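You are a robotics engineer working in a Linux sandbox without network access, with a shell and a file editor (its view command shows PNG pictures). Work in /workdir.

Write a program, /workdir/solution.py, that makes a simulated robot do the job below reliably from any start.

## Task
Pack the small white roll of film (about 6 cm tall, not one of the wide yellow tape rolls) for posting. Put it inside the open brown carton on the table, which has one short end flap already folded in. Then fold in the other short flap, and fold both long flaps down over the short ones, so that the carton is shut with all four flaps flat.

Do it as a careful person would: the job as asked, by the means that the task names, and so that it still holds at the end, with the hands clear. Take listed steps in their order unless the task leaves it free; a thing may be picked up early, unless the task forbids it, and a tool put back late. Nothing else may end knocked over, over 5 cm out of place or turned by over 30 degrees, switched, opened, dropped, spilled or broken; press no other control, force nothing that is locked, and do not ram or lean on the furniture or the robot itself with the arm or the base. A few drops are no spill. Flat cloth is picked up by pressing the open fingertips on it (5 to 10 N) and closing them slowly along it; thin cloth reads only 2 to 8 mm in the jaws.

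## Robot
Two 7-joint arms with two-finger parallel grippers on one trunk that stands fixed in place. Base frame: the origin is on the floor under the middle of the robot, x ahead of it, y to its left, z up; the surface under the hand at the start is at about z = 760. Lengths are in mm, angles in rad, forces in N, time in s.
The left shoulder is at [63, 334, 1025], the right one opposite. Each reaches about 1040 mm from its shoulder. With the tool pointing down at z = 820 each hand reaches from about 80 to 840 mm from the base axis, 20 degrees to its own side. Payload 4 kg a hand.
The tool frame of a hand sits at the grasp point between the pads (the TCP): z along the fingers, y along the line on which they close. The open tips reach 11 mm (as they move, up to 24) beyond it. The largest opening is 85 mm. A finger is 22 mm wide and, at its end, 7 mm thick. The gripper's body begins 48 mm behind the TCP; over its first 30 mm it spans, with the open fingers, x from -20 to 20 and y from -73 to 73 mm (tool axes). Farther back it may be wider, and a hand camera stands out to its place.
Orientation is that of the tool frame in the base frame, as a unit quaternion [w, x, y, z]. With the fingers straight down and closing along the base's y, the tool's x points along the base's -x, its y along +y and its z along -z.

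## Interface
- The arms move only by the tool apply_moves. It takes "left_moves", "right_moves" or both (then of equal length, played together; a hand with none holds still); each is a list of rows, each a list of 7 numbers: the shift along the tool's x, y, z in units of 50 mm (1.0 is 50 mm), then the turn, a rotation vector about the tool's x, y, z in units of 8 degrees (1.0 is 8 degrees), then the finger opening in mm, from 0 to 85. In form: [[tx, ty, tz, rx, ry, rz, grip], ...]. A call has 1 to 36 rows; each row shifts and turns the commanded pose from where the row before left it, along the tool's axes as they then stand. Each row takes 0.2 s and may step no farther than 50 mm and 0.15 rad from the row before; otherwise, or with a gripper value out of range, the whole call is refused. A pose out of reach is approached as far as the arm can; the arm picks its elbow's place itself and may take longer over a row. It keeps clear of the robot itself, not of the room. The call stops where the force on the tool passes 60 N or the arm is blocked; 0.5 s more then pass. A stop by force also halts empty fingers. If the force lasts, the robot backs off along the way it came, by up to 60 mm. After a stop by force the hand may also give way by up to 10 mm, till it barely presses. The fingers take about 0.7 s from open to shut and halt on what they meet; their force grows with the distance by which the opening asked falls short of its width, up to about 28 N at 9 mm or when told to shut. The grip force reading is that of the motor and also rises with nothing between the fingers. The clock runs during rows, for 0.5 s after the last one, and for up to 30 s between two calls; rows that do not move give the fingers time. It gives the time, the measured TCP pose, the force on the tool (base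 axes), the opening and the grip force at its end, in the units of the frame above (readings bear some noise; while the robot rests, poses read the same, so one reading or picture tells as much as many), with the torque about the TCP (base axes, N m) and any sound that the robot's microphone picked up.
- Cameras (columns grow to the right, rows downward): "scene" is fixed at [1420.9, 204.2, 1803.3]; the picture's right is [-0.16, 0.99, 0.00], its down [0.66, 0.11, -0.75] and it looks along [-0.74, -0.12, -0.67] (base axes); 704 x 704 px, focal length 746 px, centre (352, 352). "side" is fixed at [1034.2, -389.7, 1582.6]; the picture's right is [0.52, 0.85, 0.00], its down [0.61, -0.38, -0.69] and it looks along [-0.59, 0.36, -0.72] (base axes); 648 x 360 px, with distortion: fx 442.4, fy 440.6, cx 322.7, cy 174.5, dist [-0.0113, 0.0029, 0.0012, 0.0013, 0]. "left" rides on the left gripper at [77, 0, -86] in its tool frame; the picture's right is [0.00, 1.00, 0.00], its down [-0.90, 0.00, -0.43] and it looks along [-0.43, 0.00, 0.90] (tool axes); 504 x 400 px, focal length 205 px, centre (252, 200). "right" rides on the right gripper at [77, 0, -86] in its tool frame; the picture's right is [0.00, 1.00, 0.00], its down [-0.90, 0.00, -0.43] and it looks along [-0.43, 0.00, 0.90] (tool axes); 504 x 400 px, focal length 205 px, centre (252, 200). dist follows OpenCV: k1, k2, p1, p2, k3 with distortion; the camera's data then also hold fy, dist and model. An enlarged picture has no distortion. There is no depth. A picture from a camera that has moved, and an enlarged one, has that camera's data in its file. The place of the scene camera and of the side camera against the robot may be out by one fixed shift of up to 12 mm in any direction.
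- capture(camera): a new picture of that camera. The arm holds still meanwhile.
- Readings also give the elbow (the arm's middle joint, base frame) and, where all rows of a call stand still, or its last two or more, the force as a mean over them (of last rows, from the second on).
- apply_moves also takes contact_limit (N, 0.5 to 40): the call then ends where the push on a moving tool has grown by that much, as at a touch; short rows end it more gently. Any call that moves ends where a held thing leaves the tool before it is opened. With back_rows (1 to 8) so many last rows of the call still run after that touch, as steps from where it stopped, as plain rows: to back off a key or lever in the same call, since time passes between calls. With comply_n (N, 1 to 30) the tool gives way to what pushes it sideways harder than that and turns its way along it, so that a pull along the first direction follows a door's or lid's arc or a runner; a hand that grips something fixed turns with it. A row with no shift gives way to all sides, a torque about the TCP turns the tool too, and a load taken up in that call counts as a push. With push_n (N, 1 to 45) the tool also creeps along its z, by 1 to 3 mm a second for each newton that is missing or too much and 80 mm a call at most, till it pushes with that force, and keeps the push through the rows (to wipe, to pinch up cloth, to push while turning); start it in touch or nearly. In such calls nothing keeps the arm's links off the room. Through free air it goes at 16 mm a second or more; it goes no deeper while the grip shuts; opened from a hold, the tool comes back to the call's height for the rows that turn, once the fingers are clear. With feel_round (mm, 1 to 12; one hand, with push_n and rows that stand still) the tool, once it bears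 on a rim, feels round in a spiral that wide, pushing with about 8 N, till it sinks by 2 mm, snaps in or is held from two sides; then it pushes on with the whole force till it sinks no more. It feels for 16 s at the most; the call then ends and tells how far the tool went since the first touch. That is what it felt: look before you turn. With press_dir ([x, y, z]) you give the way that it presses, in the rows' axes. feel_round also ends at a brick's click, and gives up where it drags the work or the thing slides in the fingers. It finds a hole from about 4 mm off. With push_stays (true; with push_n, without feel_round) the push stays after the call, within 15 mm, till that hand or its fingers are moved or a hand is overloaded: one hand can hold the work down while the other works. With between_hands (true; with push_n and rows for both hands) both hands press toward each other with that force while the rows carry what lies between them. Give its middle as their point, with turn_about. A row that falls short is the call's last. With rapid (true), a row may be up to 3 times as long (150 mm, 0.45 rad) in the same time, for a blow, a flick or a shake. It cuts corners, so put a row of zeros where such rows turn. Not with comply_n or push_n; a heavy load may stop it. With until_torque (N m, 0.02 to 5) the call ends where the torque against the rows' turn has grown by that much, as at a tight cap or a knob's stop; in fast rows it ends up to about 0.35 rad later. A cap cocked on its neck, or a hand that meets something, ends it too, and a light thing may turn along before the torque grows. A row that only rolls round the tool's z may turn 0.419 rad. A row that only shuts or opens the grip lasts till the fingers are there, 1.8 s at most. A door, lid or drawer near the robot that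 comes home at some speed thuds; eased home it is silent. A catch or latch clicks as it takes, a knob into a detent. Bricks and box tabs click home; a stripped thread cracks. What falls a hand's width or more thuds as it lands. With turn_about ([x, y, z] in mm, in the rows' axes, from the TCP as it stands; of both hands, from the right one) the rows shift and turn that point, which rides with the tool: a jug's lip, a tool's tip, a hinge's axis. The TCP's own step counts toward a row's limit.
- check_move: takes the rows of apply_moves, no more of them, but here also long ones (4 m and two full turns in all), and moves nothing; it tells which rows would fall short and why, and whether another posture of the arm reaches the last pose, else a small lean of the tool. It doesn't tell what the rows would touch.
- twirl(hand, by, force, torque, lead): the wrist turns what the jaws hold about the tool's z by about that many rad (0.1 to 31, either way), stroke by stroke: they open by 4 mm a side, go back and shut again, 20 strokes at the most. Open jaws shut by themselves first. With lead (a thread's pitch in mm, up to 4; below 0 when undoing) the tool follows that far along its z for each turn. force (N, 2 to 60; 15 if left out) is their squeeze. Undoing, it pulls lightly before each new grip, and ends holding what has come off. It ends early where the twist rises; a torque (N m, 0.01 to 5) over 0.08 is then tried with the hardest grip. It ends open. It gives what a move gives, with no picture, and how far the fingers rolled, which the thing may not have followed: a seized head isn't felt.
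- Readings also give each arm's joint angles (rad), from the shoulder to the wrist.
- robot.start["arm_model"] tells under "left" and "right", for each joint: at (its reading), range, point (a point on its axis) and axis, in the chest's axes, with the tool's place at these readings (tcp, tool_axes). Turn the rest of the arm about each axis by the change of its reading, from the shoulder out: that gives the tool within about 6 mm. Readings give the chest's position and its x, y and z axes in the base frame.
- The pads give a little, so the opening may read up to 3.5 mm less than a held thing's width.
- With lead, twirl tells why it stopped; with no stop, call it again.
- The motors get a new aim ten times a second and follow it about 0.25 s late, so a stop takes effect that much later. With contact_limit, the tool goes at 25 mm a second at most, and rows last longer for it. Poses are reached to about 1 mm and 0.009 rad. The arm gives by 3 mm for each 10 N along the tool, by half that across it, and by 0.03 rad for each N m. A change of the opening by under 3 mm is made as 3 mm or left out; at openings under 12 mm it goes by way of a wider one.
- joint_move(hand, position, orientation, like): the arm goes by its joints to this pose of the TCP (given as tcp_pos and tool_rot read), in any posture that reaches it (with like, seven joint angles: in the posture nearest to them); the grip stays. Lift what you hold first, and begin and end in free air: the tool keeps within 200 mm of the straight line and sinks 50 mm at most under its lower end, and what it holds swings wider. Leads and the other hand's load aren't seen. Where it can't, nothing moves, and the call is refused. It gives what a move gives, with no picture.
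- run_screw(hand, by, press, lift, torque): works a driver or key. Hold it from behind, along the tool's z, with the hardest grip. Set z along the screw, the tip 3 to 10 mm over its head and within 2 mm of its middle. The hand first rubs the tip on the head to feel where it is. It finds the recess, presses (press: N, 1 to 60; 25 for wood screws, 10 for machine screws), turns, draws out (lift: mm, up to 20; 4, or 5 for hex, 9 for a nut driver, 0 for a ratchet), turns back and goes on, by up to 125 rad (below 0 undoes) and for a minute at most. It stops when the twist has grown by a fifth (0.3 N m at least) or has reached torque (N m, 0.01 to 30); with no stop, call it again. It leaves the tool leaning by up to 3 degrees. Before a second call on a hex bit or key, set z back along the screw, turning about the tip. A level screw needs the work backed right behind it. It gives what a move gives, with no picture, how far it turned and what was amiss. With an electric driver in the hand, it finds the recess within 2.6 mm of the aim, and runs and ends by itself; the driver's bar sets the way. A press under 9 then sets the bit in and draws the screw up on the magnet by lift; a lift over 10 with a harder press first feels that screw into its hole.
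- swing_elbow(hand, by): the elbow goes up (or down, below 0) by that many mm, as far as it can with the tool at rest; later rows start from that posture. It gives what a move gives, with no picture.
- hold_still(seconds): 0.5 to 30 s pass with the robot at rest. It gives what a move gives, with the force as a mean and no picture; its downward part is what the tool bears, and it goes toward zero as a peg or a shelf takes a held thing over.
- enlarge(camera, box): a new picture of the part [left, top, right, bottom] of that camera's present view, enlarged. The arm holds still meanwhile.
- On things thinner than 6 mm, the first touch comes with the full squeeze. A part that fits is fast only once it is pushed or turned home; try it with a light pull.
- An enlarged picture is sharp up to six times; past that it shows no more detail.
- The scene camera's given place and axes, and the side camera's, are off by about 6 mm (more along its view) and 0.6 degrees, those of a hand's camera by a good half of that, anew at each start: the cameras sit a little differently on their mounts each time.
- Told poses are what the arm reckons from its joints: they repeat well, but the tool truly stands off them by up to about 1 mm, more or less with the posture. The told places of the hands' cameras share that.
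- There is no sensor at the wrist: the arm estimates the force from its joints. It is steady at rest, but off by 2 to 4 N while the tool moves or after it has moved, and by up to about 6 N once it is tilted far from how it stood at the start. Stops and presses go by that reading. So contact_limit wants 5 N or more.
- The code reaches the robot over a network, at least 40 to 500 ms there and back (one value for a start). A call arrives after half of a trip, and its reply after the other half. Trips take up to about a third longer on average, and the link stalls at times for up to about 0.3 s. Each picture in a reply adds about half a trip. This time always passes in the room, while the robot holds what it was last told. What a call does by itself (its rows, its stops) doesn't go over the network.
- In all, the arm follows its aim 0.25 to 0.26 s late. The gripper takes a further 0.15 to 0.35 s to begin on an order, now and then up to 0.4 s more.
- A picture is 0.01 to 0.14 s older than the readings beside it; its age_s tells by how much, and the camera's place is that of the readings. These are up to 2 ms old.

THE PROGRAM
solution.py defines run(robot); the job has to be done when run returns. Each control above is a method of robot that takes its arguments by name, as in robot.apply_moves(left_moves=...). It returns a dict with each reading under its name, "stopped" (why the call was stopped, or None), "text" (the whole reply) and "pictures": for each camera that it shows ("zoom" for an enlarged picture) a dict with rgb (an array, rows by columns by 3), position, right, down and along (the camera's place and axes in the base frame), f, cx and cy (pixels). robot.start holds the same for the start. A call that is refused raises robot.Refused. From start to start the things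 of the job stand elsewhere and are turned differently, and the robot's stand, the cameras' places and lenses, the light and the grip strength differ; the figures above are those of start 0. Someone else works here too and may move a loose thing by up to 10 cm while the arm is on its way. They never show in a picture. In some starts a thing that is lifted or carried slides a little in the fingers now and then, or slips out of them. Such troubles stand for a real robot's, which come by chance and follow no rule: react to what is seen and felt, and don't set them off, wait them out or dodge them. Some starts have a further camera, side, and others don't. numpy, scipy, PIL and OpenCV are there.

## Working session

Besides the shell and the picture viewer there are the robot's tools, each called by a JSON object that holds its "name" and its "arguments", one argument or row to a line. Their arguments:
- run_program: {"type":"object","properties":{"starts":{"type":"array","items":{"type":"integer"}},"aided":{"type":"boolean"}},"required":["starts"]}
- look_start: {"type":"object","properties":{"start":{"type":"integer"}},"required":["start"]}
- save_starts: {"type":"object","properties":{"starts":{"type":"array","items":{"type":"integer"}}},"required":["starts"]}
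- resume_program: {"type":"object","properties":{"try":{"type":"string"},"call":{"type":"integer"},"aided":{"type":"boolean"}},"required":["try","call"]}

Start 0 reads:
time_s: 0.0
left_tcp_pos: [458.6, 31.3, 1171.2]
left_tool_rot: [-0.001, 0.0, 1.0, 0.0]
left_force: [0.0, 0.0, 0.0]
left_ft_torque: [0.0, 0.0, 0.0]
left_width: 85.3
left_finger_force: 0.0
left_joint angles: [0.623, 0.485, -0.04, 0.819, 0.019, 1.84, 2.489]
left_elbow: [222.2, 219.9, 1397.1]
right_tcp_pos: [404.2, -446.1, 1163.1]
right_tool_rot: [0.0, 0.0, 1.0, 0.0]
right_force: [0.0, 0.0, 0.0]
right_ft_torque: [0.0, 0.0, 0.0]
right_width: 85.3
right_finger_force: 0.1
right_joint angles: [0.607, 0.182, 1.175, 1.384, -0.169, 1.684, -2.601]
right_elbow: [133.0, -291.0, 1438.0]
chest position: [-0.0, 0.0, 1024.7]
chest axes: [[1.0, 0.0, 0.0], [0.0, 1.0, 0.0], [0.0, 0.0, 1.0]]
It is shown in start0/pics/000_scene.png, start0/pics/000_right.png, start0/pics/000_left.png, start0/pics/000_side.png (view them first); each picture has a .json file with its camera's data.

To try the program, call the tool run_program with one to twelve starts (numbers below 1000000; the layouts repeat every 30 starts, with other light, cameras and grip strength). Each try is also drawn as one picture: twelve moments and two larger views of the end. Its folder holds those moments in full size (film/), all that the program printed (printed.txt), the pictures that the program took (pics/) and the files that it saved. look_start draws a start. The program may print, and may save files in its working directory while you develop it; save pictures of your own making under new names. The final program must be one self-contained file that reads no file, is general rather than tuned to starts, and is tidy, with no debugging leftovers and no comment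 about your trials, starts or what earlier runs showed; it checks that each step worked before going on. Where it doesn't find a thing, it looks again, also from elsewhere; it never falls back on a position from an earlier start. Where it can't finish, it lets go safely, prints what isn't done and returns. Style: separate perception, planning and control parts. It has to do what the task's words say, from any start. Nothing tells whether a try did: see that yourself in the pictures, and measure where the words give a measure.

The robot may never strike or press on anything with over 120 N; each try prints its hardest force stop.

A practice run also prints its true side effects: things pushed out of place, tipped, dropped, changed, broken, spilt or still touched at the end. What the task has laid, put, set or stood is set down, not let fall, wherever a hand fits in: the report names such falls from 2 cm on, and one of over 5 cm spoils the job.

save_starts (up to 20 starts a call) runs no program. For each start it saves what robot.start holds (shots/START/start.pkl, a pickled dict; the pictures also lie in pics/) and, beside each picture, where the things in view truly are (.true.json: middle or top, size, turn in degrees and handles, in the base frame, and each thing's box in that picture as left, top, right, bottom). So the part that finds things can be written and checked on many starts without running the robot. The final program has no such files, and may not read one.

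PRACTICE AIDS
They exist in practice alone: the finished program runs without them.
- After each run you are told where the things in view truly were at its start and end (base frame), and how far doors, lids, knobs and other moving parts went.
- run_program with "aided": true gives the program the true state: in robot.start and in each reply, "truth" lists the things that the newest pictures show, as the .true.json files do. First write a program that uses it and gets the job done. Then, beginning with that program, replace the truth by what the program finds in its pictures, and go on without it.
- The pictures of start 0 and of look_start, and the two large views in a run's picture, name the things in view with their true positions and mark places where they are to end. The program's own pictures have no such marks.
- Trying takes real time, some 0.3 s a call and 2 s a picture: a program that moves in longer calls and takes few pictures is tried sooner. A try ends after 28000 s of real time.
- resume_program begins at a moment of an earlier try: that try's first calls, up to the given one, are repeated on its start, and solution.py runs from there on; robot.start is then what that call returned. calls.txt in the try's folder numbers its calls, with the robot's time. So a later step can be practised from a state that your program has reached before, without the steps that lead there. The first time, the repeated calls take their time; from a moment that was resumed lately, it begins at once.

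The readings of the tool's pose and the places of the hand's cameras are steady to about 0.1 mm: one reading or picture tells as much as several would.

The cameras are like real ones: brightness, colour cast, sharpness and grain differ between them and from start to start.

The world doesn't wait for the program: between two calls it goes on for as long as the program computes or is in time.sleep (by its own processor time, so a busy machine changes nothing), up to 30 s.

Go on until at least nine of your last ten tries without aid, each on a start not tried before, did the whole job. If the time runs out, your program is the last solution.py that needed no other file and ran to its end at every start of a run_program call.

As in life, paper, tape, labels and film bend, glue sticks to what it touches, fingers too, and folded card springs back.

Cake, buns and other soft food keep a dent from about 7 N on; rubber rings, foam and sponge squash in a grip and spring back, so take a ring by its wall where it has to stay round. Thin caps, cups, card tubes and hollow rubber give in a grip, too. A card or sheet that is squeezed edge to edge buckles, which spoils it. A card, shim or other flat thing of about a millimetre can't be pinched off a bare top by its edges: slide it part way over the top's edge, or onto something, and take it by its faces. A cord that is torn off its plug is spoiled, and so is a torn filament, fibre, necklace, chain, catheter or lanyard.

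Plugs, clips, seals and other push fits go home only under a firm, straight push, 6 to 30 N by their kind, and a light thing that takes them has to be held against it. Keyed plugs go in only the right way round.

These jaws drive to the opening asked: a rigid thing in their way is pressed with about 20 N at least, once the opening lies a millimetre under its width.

```bash
cd /workdir; ls -laR . | head -50; cat start0/pics/*.json; nproc; free -g; python3 -c "import cv2, scipy, numpy; print(cv2.__version__, scipy.__version__, numpy.__version__)"
```

```text
.:
total 16
drwxr-xr-x  4 agent agent 4096 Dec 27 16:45 .
drwxr-xr-x 22 root  root  4096 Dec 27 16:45 ..
drwxr-xr-x  2 agent agent 4096 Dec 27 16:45 pics
drwxr-xr-x  3 agent agent 4096 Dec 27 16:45 start0

./pics:
total 8
drwxr-xr-x 2 agent agent 4096 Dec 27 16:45 .
drwxr-xr-x 4 agent agent 4096 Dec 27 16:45 ..

./start0:
total 12
drwxr-xr-x 3 agent agent 4096 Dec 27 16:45 .
drwxr-xr-x 4 agent agent 4096 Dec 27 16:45 ..
drwxr-xr-x 2 agent agent 4096 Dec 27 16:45 pics

./start0/pics:
total 1616
drwxr-xr-x 2 agent agent   4096 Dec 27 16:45 .
drwxr-xr-x 3 agent agent   4096 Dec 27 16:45 ..
-rw-r--r-- 1 agent agent    192 Jan  1  1970 000_left.json
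-rw-r--r-- 1 agent agent 278451 Jan  1  1970 000_left.png
-rw-r--r-- 1 agent agent    194 Jan  1  1970 000_right.json
-rw-r--r-- 1 agent agent 267389 Jan  1  1970 000_right.png
-rw-r--r-- 1 agent agent    196 Jan  1  1970 000_scene.json
-rw-r--r-- 1 agent agent 665754 Jan  1  1970 000_scene.png
-rw-r--r-- 1 agent agent    275 Jan  1  1970 000_side.json
-rw-r--r-- 1 agent agent 411066 Jan  1  1970 000_side.png
{"position": [381.6, 31.7, 1257.7], "right": [-0.0004, 1.0, 0.0004], "down": [0.9034, 0.0001, 0.4289], "along": [0.4289, 0.0005, -0.9034], "f": 204.9, "cx": 252.0, "cy": 200.0, "age_s": 0.033}{"position": [327.1, -446.6, 1248.4], "right": [-0.0011, 1.0, -0.0004], "down": [0.9026, 0.001, 0.4303], "along": [0.4303, 0.0002, -0.9026], "f": 204.9, "cx": 252.0, "cy": 200.0, "age_s": 0.047}{"position": [1420.9, 204.2, 1803.3], "right": [-0.1596, 0.9872, 0.0], "down": [0.6565, 0.1062, -0.7468], "along": [-0.7372, -0.1192, -0.665], "f": 746.2, "cx": 352.0, "cy": 352.0, "age_s": 0.024}{"position": [1034.2, -389.7, 1582.6], "right": [0.5248, 0.8512, 0.0], "down": [0.6129, -0.3779, -0.6939], "along": [-0.5907, 0.3642, -0.7201], "f": 442.4, "cx": 322.7, "cy": 174.5, "fy": 440.6, "dist": [-0.0113, 0.0029, 0.0012, 0.0013, 0], "model": "radial", "age_s": 0.015}2
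               total        used        free      shared  buff/cache   available
Mem:               3           0           3           0           0           3
Swap:              0           0           0
4.12.0 1.16.1 2.3.5
```

View /workdir/start0/pics/000_scene.png

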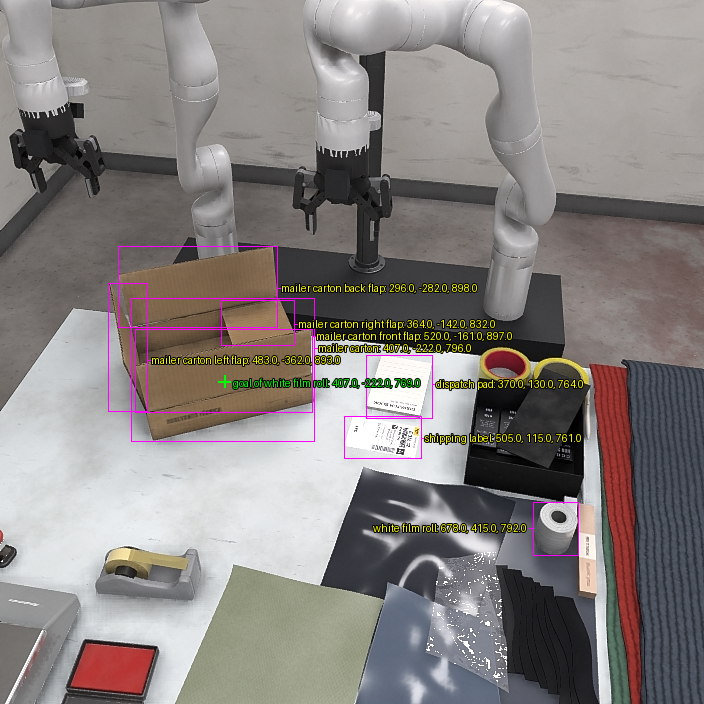

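View /workdir/start0/pics/000_right.png

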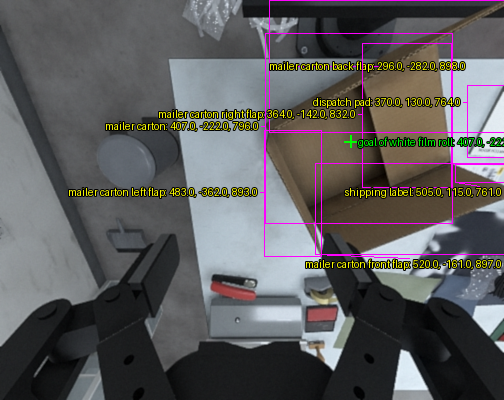

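View /workdir/start0/pics/000_left.png

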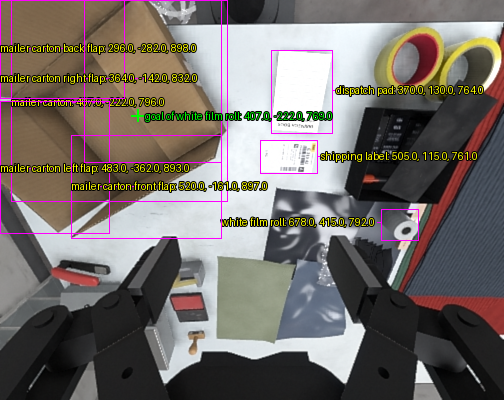

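View /workdir/start0/pics/000_side.png

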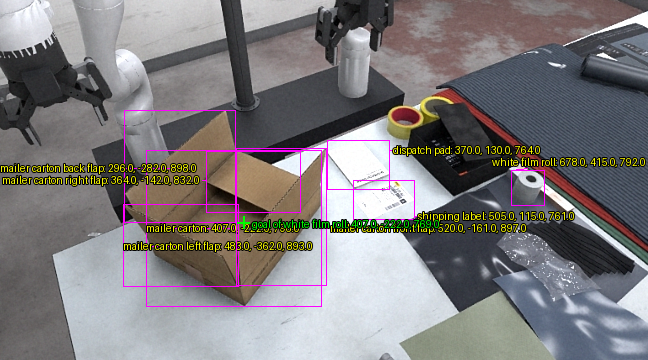

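{"name": "save_starts", "arguments": {
  "starts": [0,1,2,3,4,5,6,7,8,9,10,11,12,13,14,15,16,17,18,19]
}}

```text
shots/0: start.pkl, pics/000_scene.true.json, pics/000_right.true.json, pics/000_left.true.json, pics/000_side.true.json
shots/1: start.pkl, pics/000_scene.true.json, pics/000_right.true.json, pics/000_left.true.json, pics/000_side.true.json
shots/2: start.pkl, pics/000_scene.true.json, pics/000_right.true.json, pics/000_left.true.json, pics/000_side.true.json
shots/3: start.pkl, pics/000_scene.true.json, pics/000_right.true.json, pics/000_left.true.json, pics/000_side.true.json
shots/4: start.pkl, pics/000_scene.true.json, pics/000_right.true.json, pics/000_left.true.json, pics/000_side.true.json
shots/5: start.pkl, pics/000_scene.true.json, pics/000_right.true.json, pics/000_left.true.json, pics/000_side.true.json
shots/6: start.pkl, pics/000_scene.true.json, pics/000_right.true.json, pics/000_left.true.json, pics/000_side.true.json
shots/7: start.pkl, pics/000_scene.true.json, pics/000_right.true.json, pics/000_left.true.json, pics/000_side.true.json
shots/8: start.pkl, pics/000_scene.true.json, pics/000_right.true.json, pics/000_left.true.json, pics/000_side.true.json
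shots/9: start.pkl, pics/000_scene.true.json, pics/000_right.true.json, pics/000_left.true.json, pics/000_side.true.json
shots/10: start.pkl, pics/000_scene.true.json, pics/000_right.true.json, pics/000_left.true.json, pics/000_side.true.json
shots/11: start.pkl, pics/000_scene.true.json, pics/000_right.true.json, pics/000_left.true.json, pics/000_side.true.json
shots/12: start.pkl, pics/000_scene.true.json, pics/000_right.true.json, pics/000_left.true.json, pics/000_side.true.json
shots/13: start.pkl, pics/000_scene.true.json, pics/000_right.true.json, pics/000_left.true.json, pics/000_side.true.json
shots/14: start.pkl, pics/000_scene.true.json, pics/000_right.true.json, pics/000_left.true.json, pics/000_side.true.json
shots/15: start.pkl, pics/000_scene.true.json, pics/000_right.true.json, pics/000_left.true.json, pics/000_side.true.json
shots/16: start.pkl, pics/000_scene.true.json, pics/000_right.true.json, pics/000_left.true.json, pics/000_side.true.json
shots/17: start.pkl, pics/000_scene.true.json, pics/000_right.true.json, pics/000_left.true.json, pics/000_side.true.json
shots/18: start.pkl, pics/000_scene.true.json, pics/000_right.true.json, pics/000_left.true.json, pics/000_side.true.json
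shots/19: start.pkl, pics/000_scene.true.json, pics/000_right.true.json, pics/000_left.true.json, pics/000_side.true.json
```

```bash
cd /workdir; ls -R shots/0; cat shots/0/pics/000_scene.true.json; echo; python3 -c "
import pickle
d=pickle.load(open('shots/0/start.pkl','rb'))
for k,v in d.items():
    if k=='pictures':
        for c,p in v.items(): print(c,{a:(b.shape if hasattr(b,'shape') and a=='rgb' else b) for a,b in p.items()})
    else: print(k,':',v)
"
```

```text
shots/0:
pics
start.pkl

shots/0/pics:
000_left.json
000_left.png
000_left.true.json
000_right.json
000_right.png
000_right.true.json
000_scene.json
000_scene.png
000_scene.true.json
000_side.json
000_side.png
000_side.true.json
{"time_s": 0.0, "things": [{"name": "white film roll", "centre": [678.0, 415.0, 792.0], "size": [58.0, 57.0, 62.0], "yaw": -90.0, "tilt": 0, "foot_top_z": [761.0, 823.0], "box": [533, 502, 578, 555]}, {"name": "mailer carton", "centre": [407.0, -222.0, 796.0], "size": [308.0, 248.0, 72.0], "yaw": 118.0, "tilt": 0, "foot_top_z": [760.0, 832.0], "box": [131, 298, 314, 441]}, {"name": "mailer carton left flap", "centre": [483.0, -362.0, 893.0], "handles": [[486.0, -368.0, 948.0]], "moves": "turns", "axis": [0.88, 0.48, 0.0], "pivot": [480.0, -356.0, 832.0], "now": 7.0, "shut_open": [-90.0, 60.0], "box": [108, 283, 147, 411]}, {"name": "mailer carton front flap", "centre": [520.0, -161.0, 897.0], "handles": [[525.0, -158.0, 952.0]], "moves": "turns", "axis": [-0.48, 0.88, 0.0], "pivot": [514.0, -164.0, 837.0], "now": 6.0, "shut_open": [-90.0, 60.0], "box": [135, 329, 312, 412]}, {"name": "mailer carton back flap", "centre": [296.0, -282.0, 898.0], "handles": [[293.0, -284.0, 952.0]], "moves": "turns", "axis": [0.48, -0.88, 0.0], "pivot": [300.0, -280.0, 837.0], "now": 4.0, "shut_open":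 [-90.0, 60.0], "box": [118, 246, 277, 327]}, {"name": "mailer carton right flap", "centre": [364.0, -142.0, 832.0], "handles": [[390.0, -190.0, 832.0]], "moves": "turns", "axis": [-0.88, -0.48, 0.0], "pivot": [334.0, -88.0, 832.0], "now": -90.0, "shut_open": [-90.0, 60.0], "box": [221, 300, 294, 345]}, {"name": "shipping label", "centre": [505.0, 115.0, 761.0], "corners": [[546.0, 178.0, 761.0], [470.0, 182.0, 761.0], [464.0, 52.0, 761.0], [540.0, 48.0, 761.0]], "top_z": 761.0, "own_corners": [[464.0, 52.0, 761.0], [540.0, 48.0, 761.0], [546.0, 178.0, 761.0], [470.0, 182.0, 761.0]], "lies_open": 1.0, "box": [344, 416, 421, 458]}, {"name": "dispatch pad", "centre": [370.0, 130.0, 764.0], "size": [105.0, 148.0, 8.0], "yaw": -94.0, "tilt": 0, "foot_top_z": [760.0, 768.0], "box": [366, 355, 432, 418]}]}
stopped : None
text : time_s: 0.0
left_tcp_pos: [458.6, 31.3, 1171.2]
left_tool_rot: [-0.001, 0.0, 1.0, 0.0]
left_force: [0.0, 0.0, 0.0]
left_ft_torque: [0.0, 0.0, 0.0]
left_width: 85.3
left_finger_force: 0.0
left_joint angles: [0.623, 0.485, -0.04, 0.819, 0.019, 1.84, 2.489]
left_elbow: [222.2, 219.9, 1397.1]
right_tcp_pos: [404.2, -446.1, 1163.1]
right_tool_rot: [0.0, 0.0, 1.0, 0.0]
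right_force: [0.0, 0.0, 0.0]
right_ft_torque: [0.0, 0.0, 0.0]
right_width: 85.3
right_finger_force: 0.1
right_joint angles: [0.607, 0.182, 1.175, 1.384, -0.169, 1.684, -2.601]
right_elbow: [133.0, -291.0, 1438.0]
chest position: [-0.0, 0.0, 1024.7]
chest axes: [[1.0, 0.0, 0.0], [0.0, 1.0, 0.0], [0.0, 0.0, 1.0]]
time_s : 0.0
left_tcp_pos : [458.6, 31.3, 1171.2]
left_tool_rot : [-0.001, 0.0, 1.0, 0.0]
left_force : [0.0, 0.0, 0.0]
left_ft_torque : [0.0, 0.0, 0.0]
left_width : 85.3
left_finger_force : 0.0
left_joint angles : [0.623, 0.485, -0.04, 0.819, 0.019, 1.84, 2.489]
left_elbow : [222.2, 219.9, 1397.1]
right_tcp_pos : [404.2, -446.1, 1163.1]
right_tool_rot : [0.0, 0.0, 1.0, 0.0]
right_force : [0.0, 0.0, 0.0]
right_ft_torque : [0.0, 0.0, 0.0]
right_width : 85.3
right_finger_force : 0.1
right_joint angles : [0.607, 0.182, 1.175, 1.384, -0.169, 1.684, -2.601]
right_elbow : [133.0, -291.0, 1438.0]
chest position : [-0.0, 0.0, 1024.7]
chest axes : [[1.0, 0.0, 0.0], [0.0, 1.0, 0.0], [0.0, 0.0, 1.0]]
scene {'position': array([1420.9,  204.2, 1803.3]), 'right': array([-0.1596,  0.9872,  0.    ]), 'down': array([ 0.6565,  0.1062, -0.7468]), 'along': array([-0.7372, -0.1192, -0.665 ]), 'f': 746.2, 'cx': 352.0, 'cy': 352.0, 'age_s': 0.024, 'rgb': (704, 704, 3)}
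right {'position': array([ 327.1, -446.6, 1248.4]), 'right': array([-1.1e-03,  1.0e+00, -4.0e-04]), 'down': array([0.9026, 0.001 , 0.4303]), 'along': array([ 4.303e-01,  2.000e-04, -9.026e-01]), 'f': 204.9, 'cx': 252.0, 'cy': 200.0, 'age_s': 0.047, 'rgb': (400, 504, 3)}
left {'position': array([ 381.6,   31.7, 1257.7]), 'right': array([-4.e-04,  1.e+00,  4.e-04]), 'down': array([9.034e-01, 1.000e-04, 4.289e-01]), 'along': array([ 4.289e-01,  5.000e-04, -9.034e-01]), 'f': 204.9, 'cx': 252.0, 'cy': 200.0, 'age_s': 0.033, 'rgb': (400, 504, 3)}
side {'position': array([1034.2, -389.7, 1582.6]), 'right': array([0.5248, 0.8512, 0.    ]), 'down': array([ 0.6129, -0.3779, -0.6939]), 'along': array([-0.5907,  0.3642, -0.7201]), 'f': 442.4, 'cx': 322.7, 'cy': 174.5, 'fy': 440.6, 'dist': array([-0.0113,  0.0029,  0.0012,  0.0013,  0.    ]), 'model': 'radial', 'age_s': 0.015, 'rgb': (360, 648, 3)}
arm_model : {'left': {'at': [0.62221, 0.4845, -0.03962, 0.81821, 0.01885, 1.84028, 2.48919], 'range': [[-3.05433, 3.05433], [-2.19911, 2.19911], [-3.05433, 3.05433], [0.03491, 2.53073], [-3.05433, 3.05433], [-2.04204, 2.04204], [-3.05433, 3.05433]], 'point': [[60.0, 330.0, -128.4], [63.1, 334.4, 0.0], [146.5, 282.4, 186.2], [222.2, 220.3, 372.4], [378.0, 93.2, 427.8], [459.1, 31.1, 455.9], [458.8, 31.0, 288.4]], 'axis': [[0.0, 0.0, -1.0], [0.5829, 0.8126, 0.0], [0.3785, -0.2715, 0.8849], [0.6109, 0.7915, -0.0185], [0.7663, -0.5853, 0.2651], [0.6071, 0.7947, -0.0003], [-0.0012, 0.0005, -1.0]], 'slides': [False, False, False, False, False, False, False], 'tcp': [458.6, 31.1, 146.4], 'tool_axes': [[-1.0, -0.0001, 0.0012], [-0.0001, 1.0, 0.0005], [-0.0012, 0.0005, -1.0]]}, 'right': {'at': [0.6079, 0.18204, 1.17391, 1.3837, -0.16877, 1.68442, -2.60037], 'range': [[-3.05433, 3.05433], [-2.19911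, 2.19911], [-3.05433, 3.05433], [0.03491, 2.53073], [-3.05433, 3.05433], [-2.04204, 2.04204], [-3.05433, 3.05433]], 'point': [[60.0, -330.0, -128.4], [63.1, -334.4, 0.0], [98.0, -317.9, 206.9], [132.6, -290.8, 412.7], [313.5, -392.0, 435.5], [403.8, -446.1, 447.6], [404.0, -446.0, 280.1]], 'axis': [[0.0, 0.0, 1.0], [-0.5711, 0.8209, 0.0], [-0.1487, -0.1034, -0.9835], [0.5238, 0.8353, -0.167], [-0.8518, 0.5113, -0.1142], [0.5146, 0.8574, -0.0002], [-0.0006, 0.0006, 1.0]], 'slides': [False, False, False, False, False, False, False], 'tcp': [404.1, -446.1, 138.1], 'tool_axes': [[-1.0, -0.0007, -0.0006], [-0.0007, 1.0, -0.0006], [0.0006, -0.0006, -1.0]]}}
```

{"name": "save_starts", "arguments": {
  "starts": [20,21,22,23,24,25,26,27,28,29,30,31,32,33,34,35,36,37,38,39]
}}

```text
shots/20: start.pkl, pics/000_scene.true.json, pics/000_right.true.json, pics/000_left.true.json, pics/000_side.true.json
shots/21: start.pkl, pics/000_scene.true.json, pics/000_right.true.json, pics/000_left.true.json, pics/000_side.true.json
shots/22: start.pkl, pics/000_scene.true.json, pics/000_right.true.json, pics/000_left.true.json, pics/000_side.true.json
shots/23: start.pkl, pics/000_scene.true.json, pics/000_right.true.json, pics/000_left.true.json, pics/000_side.true.json
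shots/24: start.pkl, pics/000_scene.true.json, pics/000_right.true.json, pics/000_left.true.json, pics/000_side.true.json
shots/25: start.pkl, pics/000_scene.true.json, pics/000_right.true.json, pics/000_left.true.json, pics/000_side.true.json
shots/26: start.pkl, pics/000_scene.true.json, pics/000_right.true.json, pics/000_left.true.json, pics/000_side.true.json
shots/27: start.pkl, pics/000_scene.true.json, pics/000_right.true.json, pics/000_left.true.json, pics/000_side.true.json
shots/28: start.pkl, pics/000_scene.true.json, pics/000_right.true.json, pics/000_left.true.json, pics/000_side.true.json
shots/29: start.pkl, pics/000_scene.true.json, pics/000_right.true.json, pics/000_left.true.json, pics/000_side.true.json
shots/30: start.pkl, pics/000_scene.true.json, pics/000_right.true.json, pics/000_left.true.json, pics/000_side.true.json
shots/31: start.pkl, pics/000_scene.true.json, pics/000_right.true.json, pics/000_left.true.json, pics/000_side.true.json
shots/32: start.pkl, pics/000_scene.true.json, pics/000_right.true.json, pics/000_left.true.json, pics/000_side.true.json
shots/33: start.pkl, pics/000_scene.true.json, pics/000_right.true.json, pics/000_left.true.json, pics/000_side.true.json
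shots/34: start.pkl, pics/000_scene.true.json, pics/000_right.true.json, pics/000_left.true.json, pics/000_side.true.json
shots/35: start.pkl, pics/000_scene.true.json, pics/000_right.true.json, pics/000_left.true.json, pics/000_side.true.json
shots/36: start.pkl, pics/000_scene.true.json, pics/000_right.true.json, pics/000_left.true.json, pics/000_side.true.json
shots/37: start.pkl, pics/000_scene.true.json, pics/000_right.true.json, pics/000_left.true.json, pics/000_side.true.json
shots/38: start.pkl, pics/000_scene.true.json, pics/000_right.true.json, pics/000_left.true.json, pics/000_side.true.json
shots/39: start.pkl, pics/000_scene.true.json, pics/000_right.true.json, pics/000_left.true.json, pics/000_side.true.json
```

```bash
cd /workdir; mkdir -p dev; cat > dev/sum.py <<'E'
import json,pickle,glob,os,sys
for s in range(40):
    if not os.path.exists(f'shots/{s}'): continue
    th={}
    for f in glob.glob(f'shots/{s}/pics/*.true.json'):
        for t in json.load(open(f))['things']: th[t['name']]=t
    d=pickle.load(open(f'shots/{s}/start.pkl','rb'))
    r=th.get('white film roll',{});c=th['mailer carton']
    print(s,'roll',r.get('centre'),r.get('size'),r.get('tilt'),'box',c['centre'],c['size'],c['yaw'],[ (k.split()[2][0],v['now']) for k,v in th.items() if 'flap' in k], list(d['pictures']), [k for k in th if 'carton' not in k and 'roll' not in k])
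    print('     ',d['left_tcp_pos'],d['right_tcp_pos'],d['pictures']['scene']['position'],d['pictures']['scene']['f'],d['chest position'])
E
python3 dev/sum.py
```

```text
0 roll [678.0, 415.0, 792.0] [58.0, 57.0, 62.0] 0 box [407.0, -222.0, 796.0] [308.0, 248.0, 72.0] 118.0 [('l', 7.0), ('f', 6.0), ('b', 4.0), ('r', -90.0)] ['scene', 'right', 'left', 'side'] ['shipping label', 'dispatch pad']
      [458.6, 31.3, 1171.2] [404.2, -446.1, 1163.1] [1420.9  204.2 1803.3] 746.2 [-0.0, 0.0, 1024.7]
1 roll [778.0, 315.0, 792.0] [58.0, 57.0, 62.0] 0 box [646.0, -229.0, 796.0] [308.0, 248.0, 72.0] 13.0 [('l', 7.0), ('f', 6.0), ('b', 4.0), ('r', -90.0)] ['scene', 'right', 'left', 'side'] ['dispatch pad', 'amber parcel tape', 'shipping label', 'mat grip pack', 'black divider board', 'black grip box']
      [458.3, 39.9, 1142.6] [425.9, -337.7, 1106.3] [ 851.5  616.1 1628.6] 669.8 [0.1, -0.1, 1024.6]
2 roll [778.0, 315.0, 792.0] [58.0, 57.0, 62.0] 0 box [517.0, -249.0, 796.0] [308.0, 248.0, 72.0] 139.0 [('l', 7.0), ('f', 6.0), ('b', 4.0), ('r', -90.0)] ['scene', 'right', 'left', 'side'] ['dispatch pad', 'shipping label', 'mat grip pack', 'black divider board', 'amber parcel tape', 'black grip box', 'orange crayon marker']
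      [542.0, 38.7, 1084.0] [397.8, -369.9, 1156.6] [1049.9  171.  1733. ] 588.3 [0.1, 0.0, 1024.7]
3 roll [778.0, 415.0, 792.0] [58.0, 57.0, 62.0] 0 box [575.0, -383.0, 796.0] [308.0, 248.0, 72.0] 132.0 [('l', 7.0), ('f', 6.0), ('b', 4.0), ('r', -90.0)] ['scene', 'right', 'left', 'side'] ['black divider board', 'yellow parcel tape', 'mat grip pack', 'white ballpoint pen', 'black grip box', 'amber parcel tape']
      [519.0, 453.0, 1063.0] [386.4, -480.7, 1094.8] [ 935.8  758.5 2087. ] 815.2 [0.2, 0.2, 1024.7]
4 roll [778.0, 315.0, 792.0] [58.0, 57.0, 62.0] 0 box [483.0, -303.0, 796.0] [308.0, 248.0, 72.0] -114.0 [('l', 7.0), ('f', 6.0), ('b', 4.0), ('r', -90.0)] ['scene', 'right', 'left', 'side'] ['shipping label', 'dispatch pad', 'mat grip pack', 'black divider board', 'amber parcel tape', 'black grip box', 'orange crayon marker']
      [542.7, -26.2, 1062.7] [405.6, -362.2, 1112.5] [1366.6  -50.4 1932.3] 792.5 [-0.1, 0.1, 1024.8]
5 roll [828.0, 265.0, 792.0] [58.0, 57.0, 62.0] 0 box [586.0, -319.0, 796.0] [308.0, 248.0, 72.0] 72.0 [('l', 7.0), ('f', 6.0), ('b', 4.0)] ['scene', 'right', 'left', 'side'] ['white ballpoint pen', 'yellow parcel tape', 'black divider board', 'mat grip pack', 'grey doormat', 'black grip box', 'amber parcel tape']
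      [514.1, 471.3, 1062.5] [385.4, -383.2, 1175.6] [ 811.2  559.6 1749.2] 653.7 [0.0, 0.0, 1024.6]
6 roll [828.0, 215.0, 792.0] [58.0, 57.0, 62.0] 0 box [575.0, -354.0, 796.0] [308.0, 248.0, 72.0] 165.0 [('l', 7.0), ('f', 6.0), ('b', 4.0), ('r', -90.0)] ['scene', 'right', 'left', 'side'] ['dispatch pad', 'amber parcel tape']
      [371.3, -59.0, 1173.3] [345.2, -419.3, 1177.3] [ 476.3 -842.1 1499.1] 751.1 [0.1, 0.2, 1024.7]
7 roll [878.0, 215.0, 792.0] [58.0, 57.0, 62.0] 0 box [715.0, -527.0, 796.0] [308.0, 248.0, 72.0] -52.0 [('l', 7.0), ('f', 6.0), ('b', 4.0)] ['scene', 'right', 'left', 'side'] []
      [372.4, -54.0, 1168.5] [364.6, -461.8, 1088.9] [1066.5  410.9 1743.7] 646.4 [0.0, 0.1, 1024.9]
8 roll [828.0, 315.0, 792.0] [58.0, 57.0, 62.0] 0 box [595.0, -491.0, 796.0] [308.0, 248.0, 72.0] -20.0 [('l', 7.0), ('f', 6.0), ('b', 4.0), ('r', -90.0)] ['scene', 'right', 'left', 'side'] ['dispatch pad', 'shipping label']
      [458.8, -28.2, 1162.6] [405.8, -426.9, 1126.2] [1141.3  147.4 1833.3] 527.6 [0.0, 0.1, 1024.8]
9 roll [778.0, 315.0, 792.0] [58.0, 57.0, 62.0] 0 box [536.0, -285.0, 796.0] [308.0, 248.0, 72.0] -157.0 [('l', 7.0), ('f', 6.0), ('b', 4.0), ('r', -90.0)] ['scene', 'right', 'left', 'side'] ['dispatch pad', 'shipping label', 'mat grip pack', 'black divider board', 'amber parcel tape', 'black grip box', 'orange crayon marker']
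      [539.8, 59.5, 1108.9] [461.1, -517.5, 1101.6] [1079.1 -468.1 1620.8] 509.9 [0.1, -0.1, 1025.0]
10 roll [828.0, 215.0, 792.0] [58.0, 57.0, 62.0] 0 box [503.0, -357.0, 796.0] [308.0, 248.0, 72.0] -93.0 [('l', 7.0), ('f', 6.0), ('b', 4.0), ('r', -90.0)] ['scene', 'right', 'left', 'side'] ['yellow parcel tape', 'white ballpoint pen', 'black divider board', 'mat grip pack', 'amber parcel tape']
      [396.7, 424.8, 1096.1] [434.8, -451.4, 1135.6] [1406.  -349.8 1878.5] 836.2 [-0.2, 0.1, 1024.8]
11 roll [828.0, 265.0, 792.0] [58.0, 57.0, 62.0] 0 box [508.0, -500.0, 796.0] [308.0, 248.0, 72.0] 94.0 [('l', 7.0), ('f', 6.0), ('b', 4.0), ('r', -90.0)] ['scene', 'right', 'left', 'side'] ['dispatch pad', 'amber parcel tape', 'shipping label']
      [457.9, -40.9, 1156.5] [414.7, -470.5, 1132.8] [1157.7  423.  1627.3] 644.6 [-0.0, -0.2, 1024.8]
12 roll [846.0, 243.0, 792.0] [58.0, 57.0, 62.0] 0 box [582.0, -485.0, 796.0] [308.0, 248.0, 72.0] -78.0 [('l', 7.0), ('f', 6.0), ('b', 4.0)] ['scene', 'right', 'left', 'side'] ['dispatch pad', 'amber parcel tape', 'shipping label', 'mat grip pack', 'black divider board']
      [459.0, -29.7, 1144.4] [345.4, -419.7, 1170.4] [ -97.  -716.6 1500.1] 686.0 [-0.1, 0.0, 1024.8]
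13 roll [678.0, 415.0, 792.0] [58.0, 57.0, 62.0] 0 box [512.0, -316.0, 796.0] [308.0, 248.0, 72.0] 53.0 [('l', 7.0), ('f', 6.0), ('b', 4.0), ('r', -90.0)] ['scene', 'right', 'left', 'side'] ['dispatch pad']
      [371.4, -59.1, 1158.4] [389.4, -492.0, 1149.2] [ 856.4 -629.2 1703.9] 609.0 [0.0, 0.0, 1024.7]
14 roll [828.0, 265.0, 792.0] [58.0, 57.0, 62.0] 0 box [559.0, -505.0, 796.0] [308.0, 248.0, 72.0] 26.0 [('l', 7.0), ('f', 6.0), ('b', 4.0), ('r', -90.0)] ['scene', 'right', 'left', 'side'] ['dispatch pad', 'amber parcel tape']
      [459.6, -14.6, 1176.0] [374.6, -573.0, 1112.6] [1017.8  594.5 2084. ] 784.8 [0.1, -0.1, 1024.7]
15 roll [778.0, 215.0, 792.0] [58.0, 57.0, 62.0] 0 box [541.0, -548.0, 796.0] [308.0, 248.0, 72.0] 42.0 [('l', 7.0), ('f', 6.0), ('b', 4.0), ('r', -90.0)] ['scene', 'right', 'left', 'side'] ['dispatch pad', 'shipping label', 'mat grip pack', 'black divider board', 'amber parcel tape', 'black grip box', 'orange crayon marker']
      [541.6, -39.0, 1089.9] [436.0, -450.6, 1084.1] [1112.  -828.2 1586.8] 551.6 [-0.1, -0.1, 1024.8]
16 roll [688.0, 394.0, 792.0] [58.0, 57.0, 62.0] 0 box [538.0, -339.0, 796.0] [308.0, 248.0, 72.0] -82.0 [('l', 7.0), ('f', 6.0), ('b', 4.0), ('r', -90.0)] ['scene', 'right', 'left', 'side'] ['black divider board', 'mat grip pack', 'white ballpoint pen', 'black grip box', 'small white box', 'orange crayon marker']
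      [509.2, 484.4, 1063.2] [460.9, -577.0, 1095.2] [ 888.7 -763.4 1495.1] 631.5 [0.1, -0.2, 1024.9]
17 roll [678.0, 415.0, 792.0] [58.0, 57.0, 62.0] 0 box [535.0, -356.0, 796.0] [308.0, 248.0, 72.0] -100.0 [('l', 7.0), ('f', 6.0), ('b', 4.0), ('r', -90.0)] ['scene', 'right', 'left', 'side'] ['shipping label', 'dispatch pad', 'used dark mailer', 'mat grip pack']
      [542.8, 8.7, 1108.1] [448.0, -439.0, 1094.6] [ 992.9 -226.7 1839.4] 573.2 [0.1, -0.1, 1025.0]
18 roll [778.0, 215.0, 792.0] [58.0, 57.0, 62.0] 0 box [550.0, -377.0, 796.0] [308.0, 248.0, 72.0] 39.0 [('l', 7.0), ('f', 6.0), ('b', 4.0)] ['scene', 'right', 'left', 'side'] ['dispatch pad', 'amber parcel tape']
      [371.5, -59.4, 1160.5] [271.0, -371.3, 1118.0] [ 979.2  500.9 1583.3] 660.7 [-0.1, -0.1, 1024.9]
19 roll [828.0, 365.0, 792.0] [58.0, 57.0, 62.0] 0 box [544.0, -265.0, 796.0] [308.0, 248.0, 72.0] 7.0 [('l', 7.0), ('f', 6.0), ('b', 4.0), ('r', -90.0)] ['scene', 'right', 'left', 'side'] ['dispatch pad', 'shipping label', 'mat grip pack', 'amber parcel tape', 'black divider board', 'black grip box', 'orange crayon marker']
      [543.1, 13.9, 1063.1] [411.5, -445.5, 1085.2] [1094.2  314.7 1678. ] 604.0 [0.1, -0.2, 1025.0]
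20 roll [778.0, 215.0, 792.0] [58.0, 57.0, 62.0] 0 box [490.0, -364.0, 796.0] [308.0, 248.0, 72.0] 114.0 [('l', 7.0), ('f', 6.0), ('b', 4.0), ('r', -90.0)] ['scene', 'right', 'left', 'side'] ['dispatch pad', 'black divider board', 'amber parcel tape', 'mat grip pack', 'shipping label', 'black grip box', 'yellow parcel tape']
      [459.6, -5.7, 1141.3] [431.7, -454.5, 1105.5] [ 935.5  493.7 1580.6] 652.7 [0.1, -0.2, 1025.0]
21 roll [828.0, 315.0, 792.0] [58.0, 57.0, 62.0] 0 box [567.0, -462.0, 796.0] [308.0, 248.0, 72.0] -20.0 [('l', 7.0), ('f', 6.0), ('b', 4.0), ('r', -90.0)] ['scene', 'right', 'left', 'side'] ['dispatch pad', 'shipping label', 'mat grip pack', 'amber parcel tape', 'black divider board', 'black grip box', 'orange crayon marker']
      [542.9, -5.2, 1100.3] [386.0, -590.8, 1091.5] [1081.4  142.3 1845.1] 540.2 [0.1, 0.1, 1024.8]
22 roll [805.0, 257.0, 792.0] [58.0, 57.0, 62.0] 0 box [498.0, -329.0, 796.0] [308.0, 248.0, 72.0] -70.0 [('l', 7.0), ('f', 6.0), ('b', 4.0), ('r', -90.0)] ['scene', 'right', 'left', 'side'] ['black divider board', 'white ballpoint pen', 'yellow parcel tape', 'mat grip pack', 'grey doormat', 'black grip box']
      [513.2, 471.2, 1062.8] [362.7, -495.5, 1141.7] [1018.4  338.4 1742.2] 595.4 [-0.0, 0.1, 1024.7]
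23 roll [828.0, 315.0, 792.0] [58.0, 57.0, 62.0] 0 box [718.0, -447.0, 796.0] [308.0, 248.0, 72.0] -37.0 [('l', 7.0), ('f', 6.0), ('b', 4.0), ('r', -90.0)] ['scene', 'right', 'left', 'side'] ['dispatch pad']
      [459.6, -1.3, 1173.7] [438.2, -448.6, 1107.4] [1070.7 -821.6 2125.6] 772.6 [-0.1, -0.1, 1024.8]
24 roll [878.0, 265.0, 792.0] [58.0, 57.0, 62.0] 0 box [677.0, -464.0, 796.0] [308.0, 248.0, 72.0] 11.0 [('l', 7.0), ('f', 6.0), ('b', 4.0)] ['scene', 'right', 'left', 'side'] []
      [372.1, -56.2, 1171.7] [316.3, -441.8, 1134.3] [1394.6 -353.8 1586.8] 497.1 [0.0, -0.0, 1024.8]
25 roll [778.0, 315.0, 792.0] [58.0, 57.0, 62.0] 0 box [650.0, -279.0, 796.0] [308.0, 248.0, 72.0] -65.0 [('l', 7.0), ('f', 6.0), ('b', 4.0)] ['scene', 'right', 'left', 'side'] ['dispatch pad', 'shipping label', 'mat grip pack', 'black divider board', 'amber parcel tape', 'black grip box', 'orange crayon marker']
      [541.0, 49.0, 1098.8] [354.5, -292.7, 1177.8] [1080.8  400.8 1671.1] 637.1 [0.0, 0.0, 1024.7]
26 roll [828.0, 265.0, 792.0] [58.0, 57.0, 62.0] 0 box [575.0, -351.0, 796.0] [308.0, 248.0, 72.0] 172.0 [('l', 7.0), ('f', 6.0), ('b', 4.0), ('r', -90.0)] ['scene', 'right', 'left', 'side'] ['dispatch pad', 'shipping label', 'mat grip pack', 'amber parcel tape', 'black divider board', 'black grip box']
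      [542.3, -23.2, 1062.7] [345.4, -419.7, 1173.7] [1547.7 -473.2 1730.5] 821.6 [-0.1, -0.1, 1024.8]
27 roll [848.0, 246.0, 792.0] [58.0, 57.0, 62.0] 0 box [587.0, -461.0, 796.0] [308.0, 248.0, 72.0] 138.0 [('l', 7.0), ('f', 6.0), ('b', 4.0), ('r', -90.0)] ['scene', 'right', 'left', 'side'] ['dispatch pad', 'shipping label', 'mat grip pack', 'amber parcel tape', 'black divider board', 'black grip box']
      [543.8, -5.7, 1063.5] [392.0, -489.6, 1107.3] [  694.1 -1005.2  1492.9] 667.7 [0.1, -0.0, 1024.8]
28 roll [778.0, 315.0, 792.0] [58.0, 57.0, 62.0] 0 box [635.0, -366.0, 796.0] [308.0, 248.0, 72.0] -128.0 [('l', 7.0), ('f', 6.0), ('b', 4.0), ('r', -90.0)] ['scene', 'right', 'left', 'side'] ['black divider board', 'white ballpoint pen', 'yellow parcel tape', 'mat grip pack', 'black grip box', 'grey doormat']
      [505.9, 493.4, 1063.0] [469.2, -481.6, 1090.7] [ 853.1  707.2 1674.9] 750.9 [0.1, -0.1, 1024.7]
29 roll [728.0, 365.0, 792.0] [58.0, 57.0, 62.0] 0 box [516.0, -258.0, 796.0] [308.0, 248.0, 72.0] -170.0 [('l', 7.0), ('f', 6.0), ('b', 4.0), ('r', -90.0)] ['scene', 'right', 'left', 'side'] ['shipping label', 'dispatch pad', 'mat grip pack', 'black divider board', 'black grip box', 'orange crayon marker', 'amber parcel tape']
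      [539.4, 61.6, 1113.1] [386.6, -382.6, 1157.5] [1132.3 -714.5 1829.8] 855.1 [-0.2, 0.1, 1024.8]
30 roll [678.0, 415.0, 792.0] [58.0, 57.0, 62.0] 0 box [407.0, -222.0, 796.0] [308.0, 248.0, 72.0] 118.0 [('l', 7.0), ('f', 6.0), ('b', 4.0), ('r', -90.0)] ['scene', 'right', 'left', 'side'] ['shipping label', 'dispatch pad', 'used dark mailer', 'mat grip pack', 'orange crayon marker', 'black divider board', 'black grip box']
      [542.8, 20.0, 1063.0] [366.2, -401.2, 1182.7] [1378.4 -453.3 1731.5] 737.8 [-0.1, -0.1, 1024.6]
31 roll [778.0, 315.0, 792.0] [58.0, 57.0, 62.0] 0 box [646.0, -229.0, 796.0] [308.0, 248.0, 72.0] 13.0 [('l', 7.0), ('f', 6.0), ('b', 4.0)] ['scene', 'right', 'left', 'side'] ['dispatch pad', 'amber parcel tape', 'mat grip pack', 'black divider board', 'shipping label', 'yellow parcel tape']
      [371.2, 62.3, 1129.1] [368.0, -276.2, 1136.0] [ 786.   661.6 1611.6] 671.9 [-0.1, 0.1, 1024.8]
32 roll [778.0, 315.0, 792.0] [58.0, 57.0, 62.0] 0 box [517.0, -249.0, 796.0] [308.0, 248.0, 72.0] 139.0 [('l', 7.0), ('f', 6.0), ('b', 4.0), ('r', -90.0)] ['scene', 'right', 'left', 'side'] ['dispatch pad', 'shipping label', 'mat grip pack', 'black divider board', 'amber parcel tape', 'black grip box', 'orange crayon marker']
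      [543.3, 4.0, 1098.1] [416.3, -468.7, 1143.1] [1181.9 -253.4 1598.5] 511.8 [0.0, 0.0, 1024.8]
33 roll [778.0, 415.0, 792.0] [58.0, 57.0, 62.0] 0 box [575.0, -383.0, 796.0] [308.0, 248.0, 72.0] 132.0 [('l', 7.0), ('f', 6.0), ('b', 4.0), ('r', -90.0)] ['scene', 'right', 'left', 'side'] ['black divider board', 'yellow parcel tape', 'amber parcel tape', 'white ballpoint pen', 'mat grip pack', 'black grip box']
      [397.1, 421.7, 1167.4] [419.0, -465.9, 1144.9] [1021.1  856.4 1974.3] 853.6 [0.2, 0.1, 1024.8]
34 roll [778.0, 315.0, 792.0] [58.0, 57.0, 62.0] 0 box [483.0, -303.0, 796.0] [308.0, 248.0, 72.0] -114.0 [('l', 7.0), ('f', 6.0), ('b', 4.0), ('r', -90.0)] ['scene', 'right', 'left', 'side'] ['black divider board', 'white ballpoint pen', 'yellow parcel tape', 'mat grip pack', 'black grip box', 'grey doormat']
      [506.0, 491.7, 1062.6] [415.9, -416.6, 1097.4] [ 926.1  442.4 1750.1] 658.0 [0.1, -0.1, 1024.8]
35 roll [828.0, 265.0, 792.0] [58.0, 57.0, 62.0] 0 box [586.0, -319.0, 796.0] [308.0, 248.0, 72.0] 72.0 [('l', 7.0), ('f', 6.0), ('b', 4.0), ('r', -90.0)] ['scene', 'right', 'left', 'side'] ['dispatch pad', 'shipping label', 'mat grip pack', 'amber parcel tape', 'black divider board', 'black grip box', 'orange crayon marker']
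      [542.6, -35.0, 1062.9] [450.6, -435.7, 1123.4] [1226.8  133.9 1632.6] 585.3 [0.2, 0.1, 1024.9]
36 roll [828.0, 215.0, 792.0] [58.0, 57.0, 62.0] 0 box [575.0, -354.0, 796.0] [308.0, 248.0, 72.0] 165.0 [('l', 7.0), ('f', 6.0), ('b', 4.0), ('r', -90.0)] ['scene', 'right', 'left', 'side'] ['dispatch pad', 'mat grip pack', 'shipping label', 'amber parcel tape', 'black divider board', 'black grip box']
      [542.4, -31.1, 1062.9] [436.1, -508.1, 1105.0] [1293.8    9.  1571.9] 597.8 [-0.1, 0.1, 1024.8]
37 roll [878.0, 215.0, 792.0] [58.0, 57.0, 62.0] 0 box [715.0, -527.0, 796.0] [308.0, 248.0, 72.0] -52.0 [('l', 7.0), ('f', 6.0), ('b', 4.0)] ['scene', 'right', 'left', 'side'] ['white ballpoint pen', 'yellow parcel tape', 'black divider board', 'mat grip pack', 'grey doormat', 'amber parcel tape']
      [519.5, 449.8, 1084.9] [430.6, -505.4, 1123.4] [1228.4  382.8 1767.3] 525.0 [-0.1, -0.1, 1024.9]
38 roll [828.0, 315.0, 792.0] [58.0, 57.0, 62.0] 0 box [595.0, -491.0, 796.0] [308.0, 248.0, 72.0] -20.0 [('l', 7.0), ('f', 6.0), ('b', 4.0), ('r', -90.0)] ['scene', 'right', 'left', 'side'] ['yellow parcel tape', 'black divider board', 'white ballpoint pen', 'amber parcel tape', 'mat grip pack']
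      [399.0, 417.9, 1137.2] [432.4, -454.1, 1099.0] [1145.7  234.9 1798.4] 522.3 [-0.1, 0.1, 1024.9]
39 roll [778.0, 315.0, 792.0] [58.0, 57.0, 62.0] 0 box [536.0, -285.0, 796.0] [308.0, 248.0, 72.0] -157.0 [('l', 7.0), ('f', 6.0), ('b', 4.0), ('r', -90.0)] ['scene', 'right', 'left', 'side'] ['dispatch pad', 'shipping label', 'mat grip pack', 'black divider board', 'amber parcel tape', 'black grip box', 'orange crayon marker']
      [541.8, 40.9, 1062.7] [477.1, -513.7, 1092.6] [ 791.4 -821.5 1450.2] 741.8 [0.0, -0.1, 1024.8]
```

```bash
cd /workdir; cat > dev/mont.py <<'E'
import cv2,numpy as np,sys
def mont(files,cols,w,out,labels=None):
    ims=[]
    for i,f in enumerate(files):
        im=cv2.imread(f) if isinstance(f,str) else f
        im=cv2.resize(im,(w,int(im.shape[0]*w/im.shape[1])),interpolation=cv2.INTER_AREA)
        cv2.putText(im,str(labels[i] if labels else i),(5,20),0,0.7,(0,255,255),2)
        ims.append(im)
    h=max(i.shape[0] for i in ims)
    ims=[np.pad(i,((0,h-i.shape[0]),(0,0),(0,0))) for i in ims]
    while len(ims)%cols: ims.append(ims[0]*0)
    cv2.imwrite(out,np.vstack([np.hstack(ims[i:i+cols]) for i in range(0,len(ims),cols)]))
if __name__=='__main__':
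    mont(sys.argv[4:],int(sys.argv[2]),int(sys.argv[3]),sys.argv[1])
E
cd dev; python3 -c "
from mont import mont
for a in range(0,30,12):
    r=list(range(a,a+12))
    mont([f'../shots/{s}/pics/000_scene.png' for s in r],4,480,f'm_scene{a}.png',r)
"
```

```text
(no output)
```

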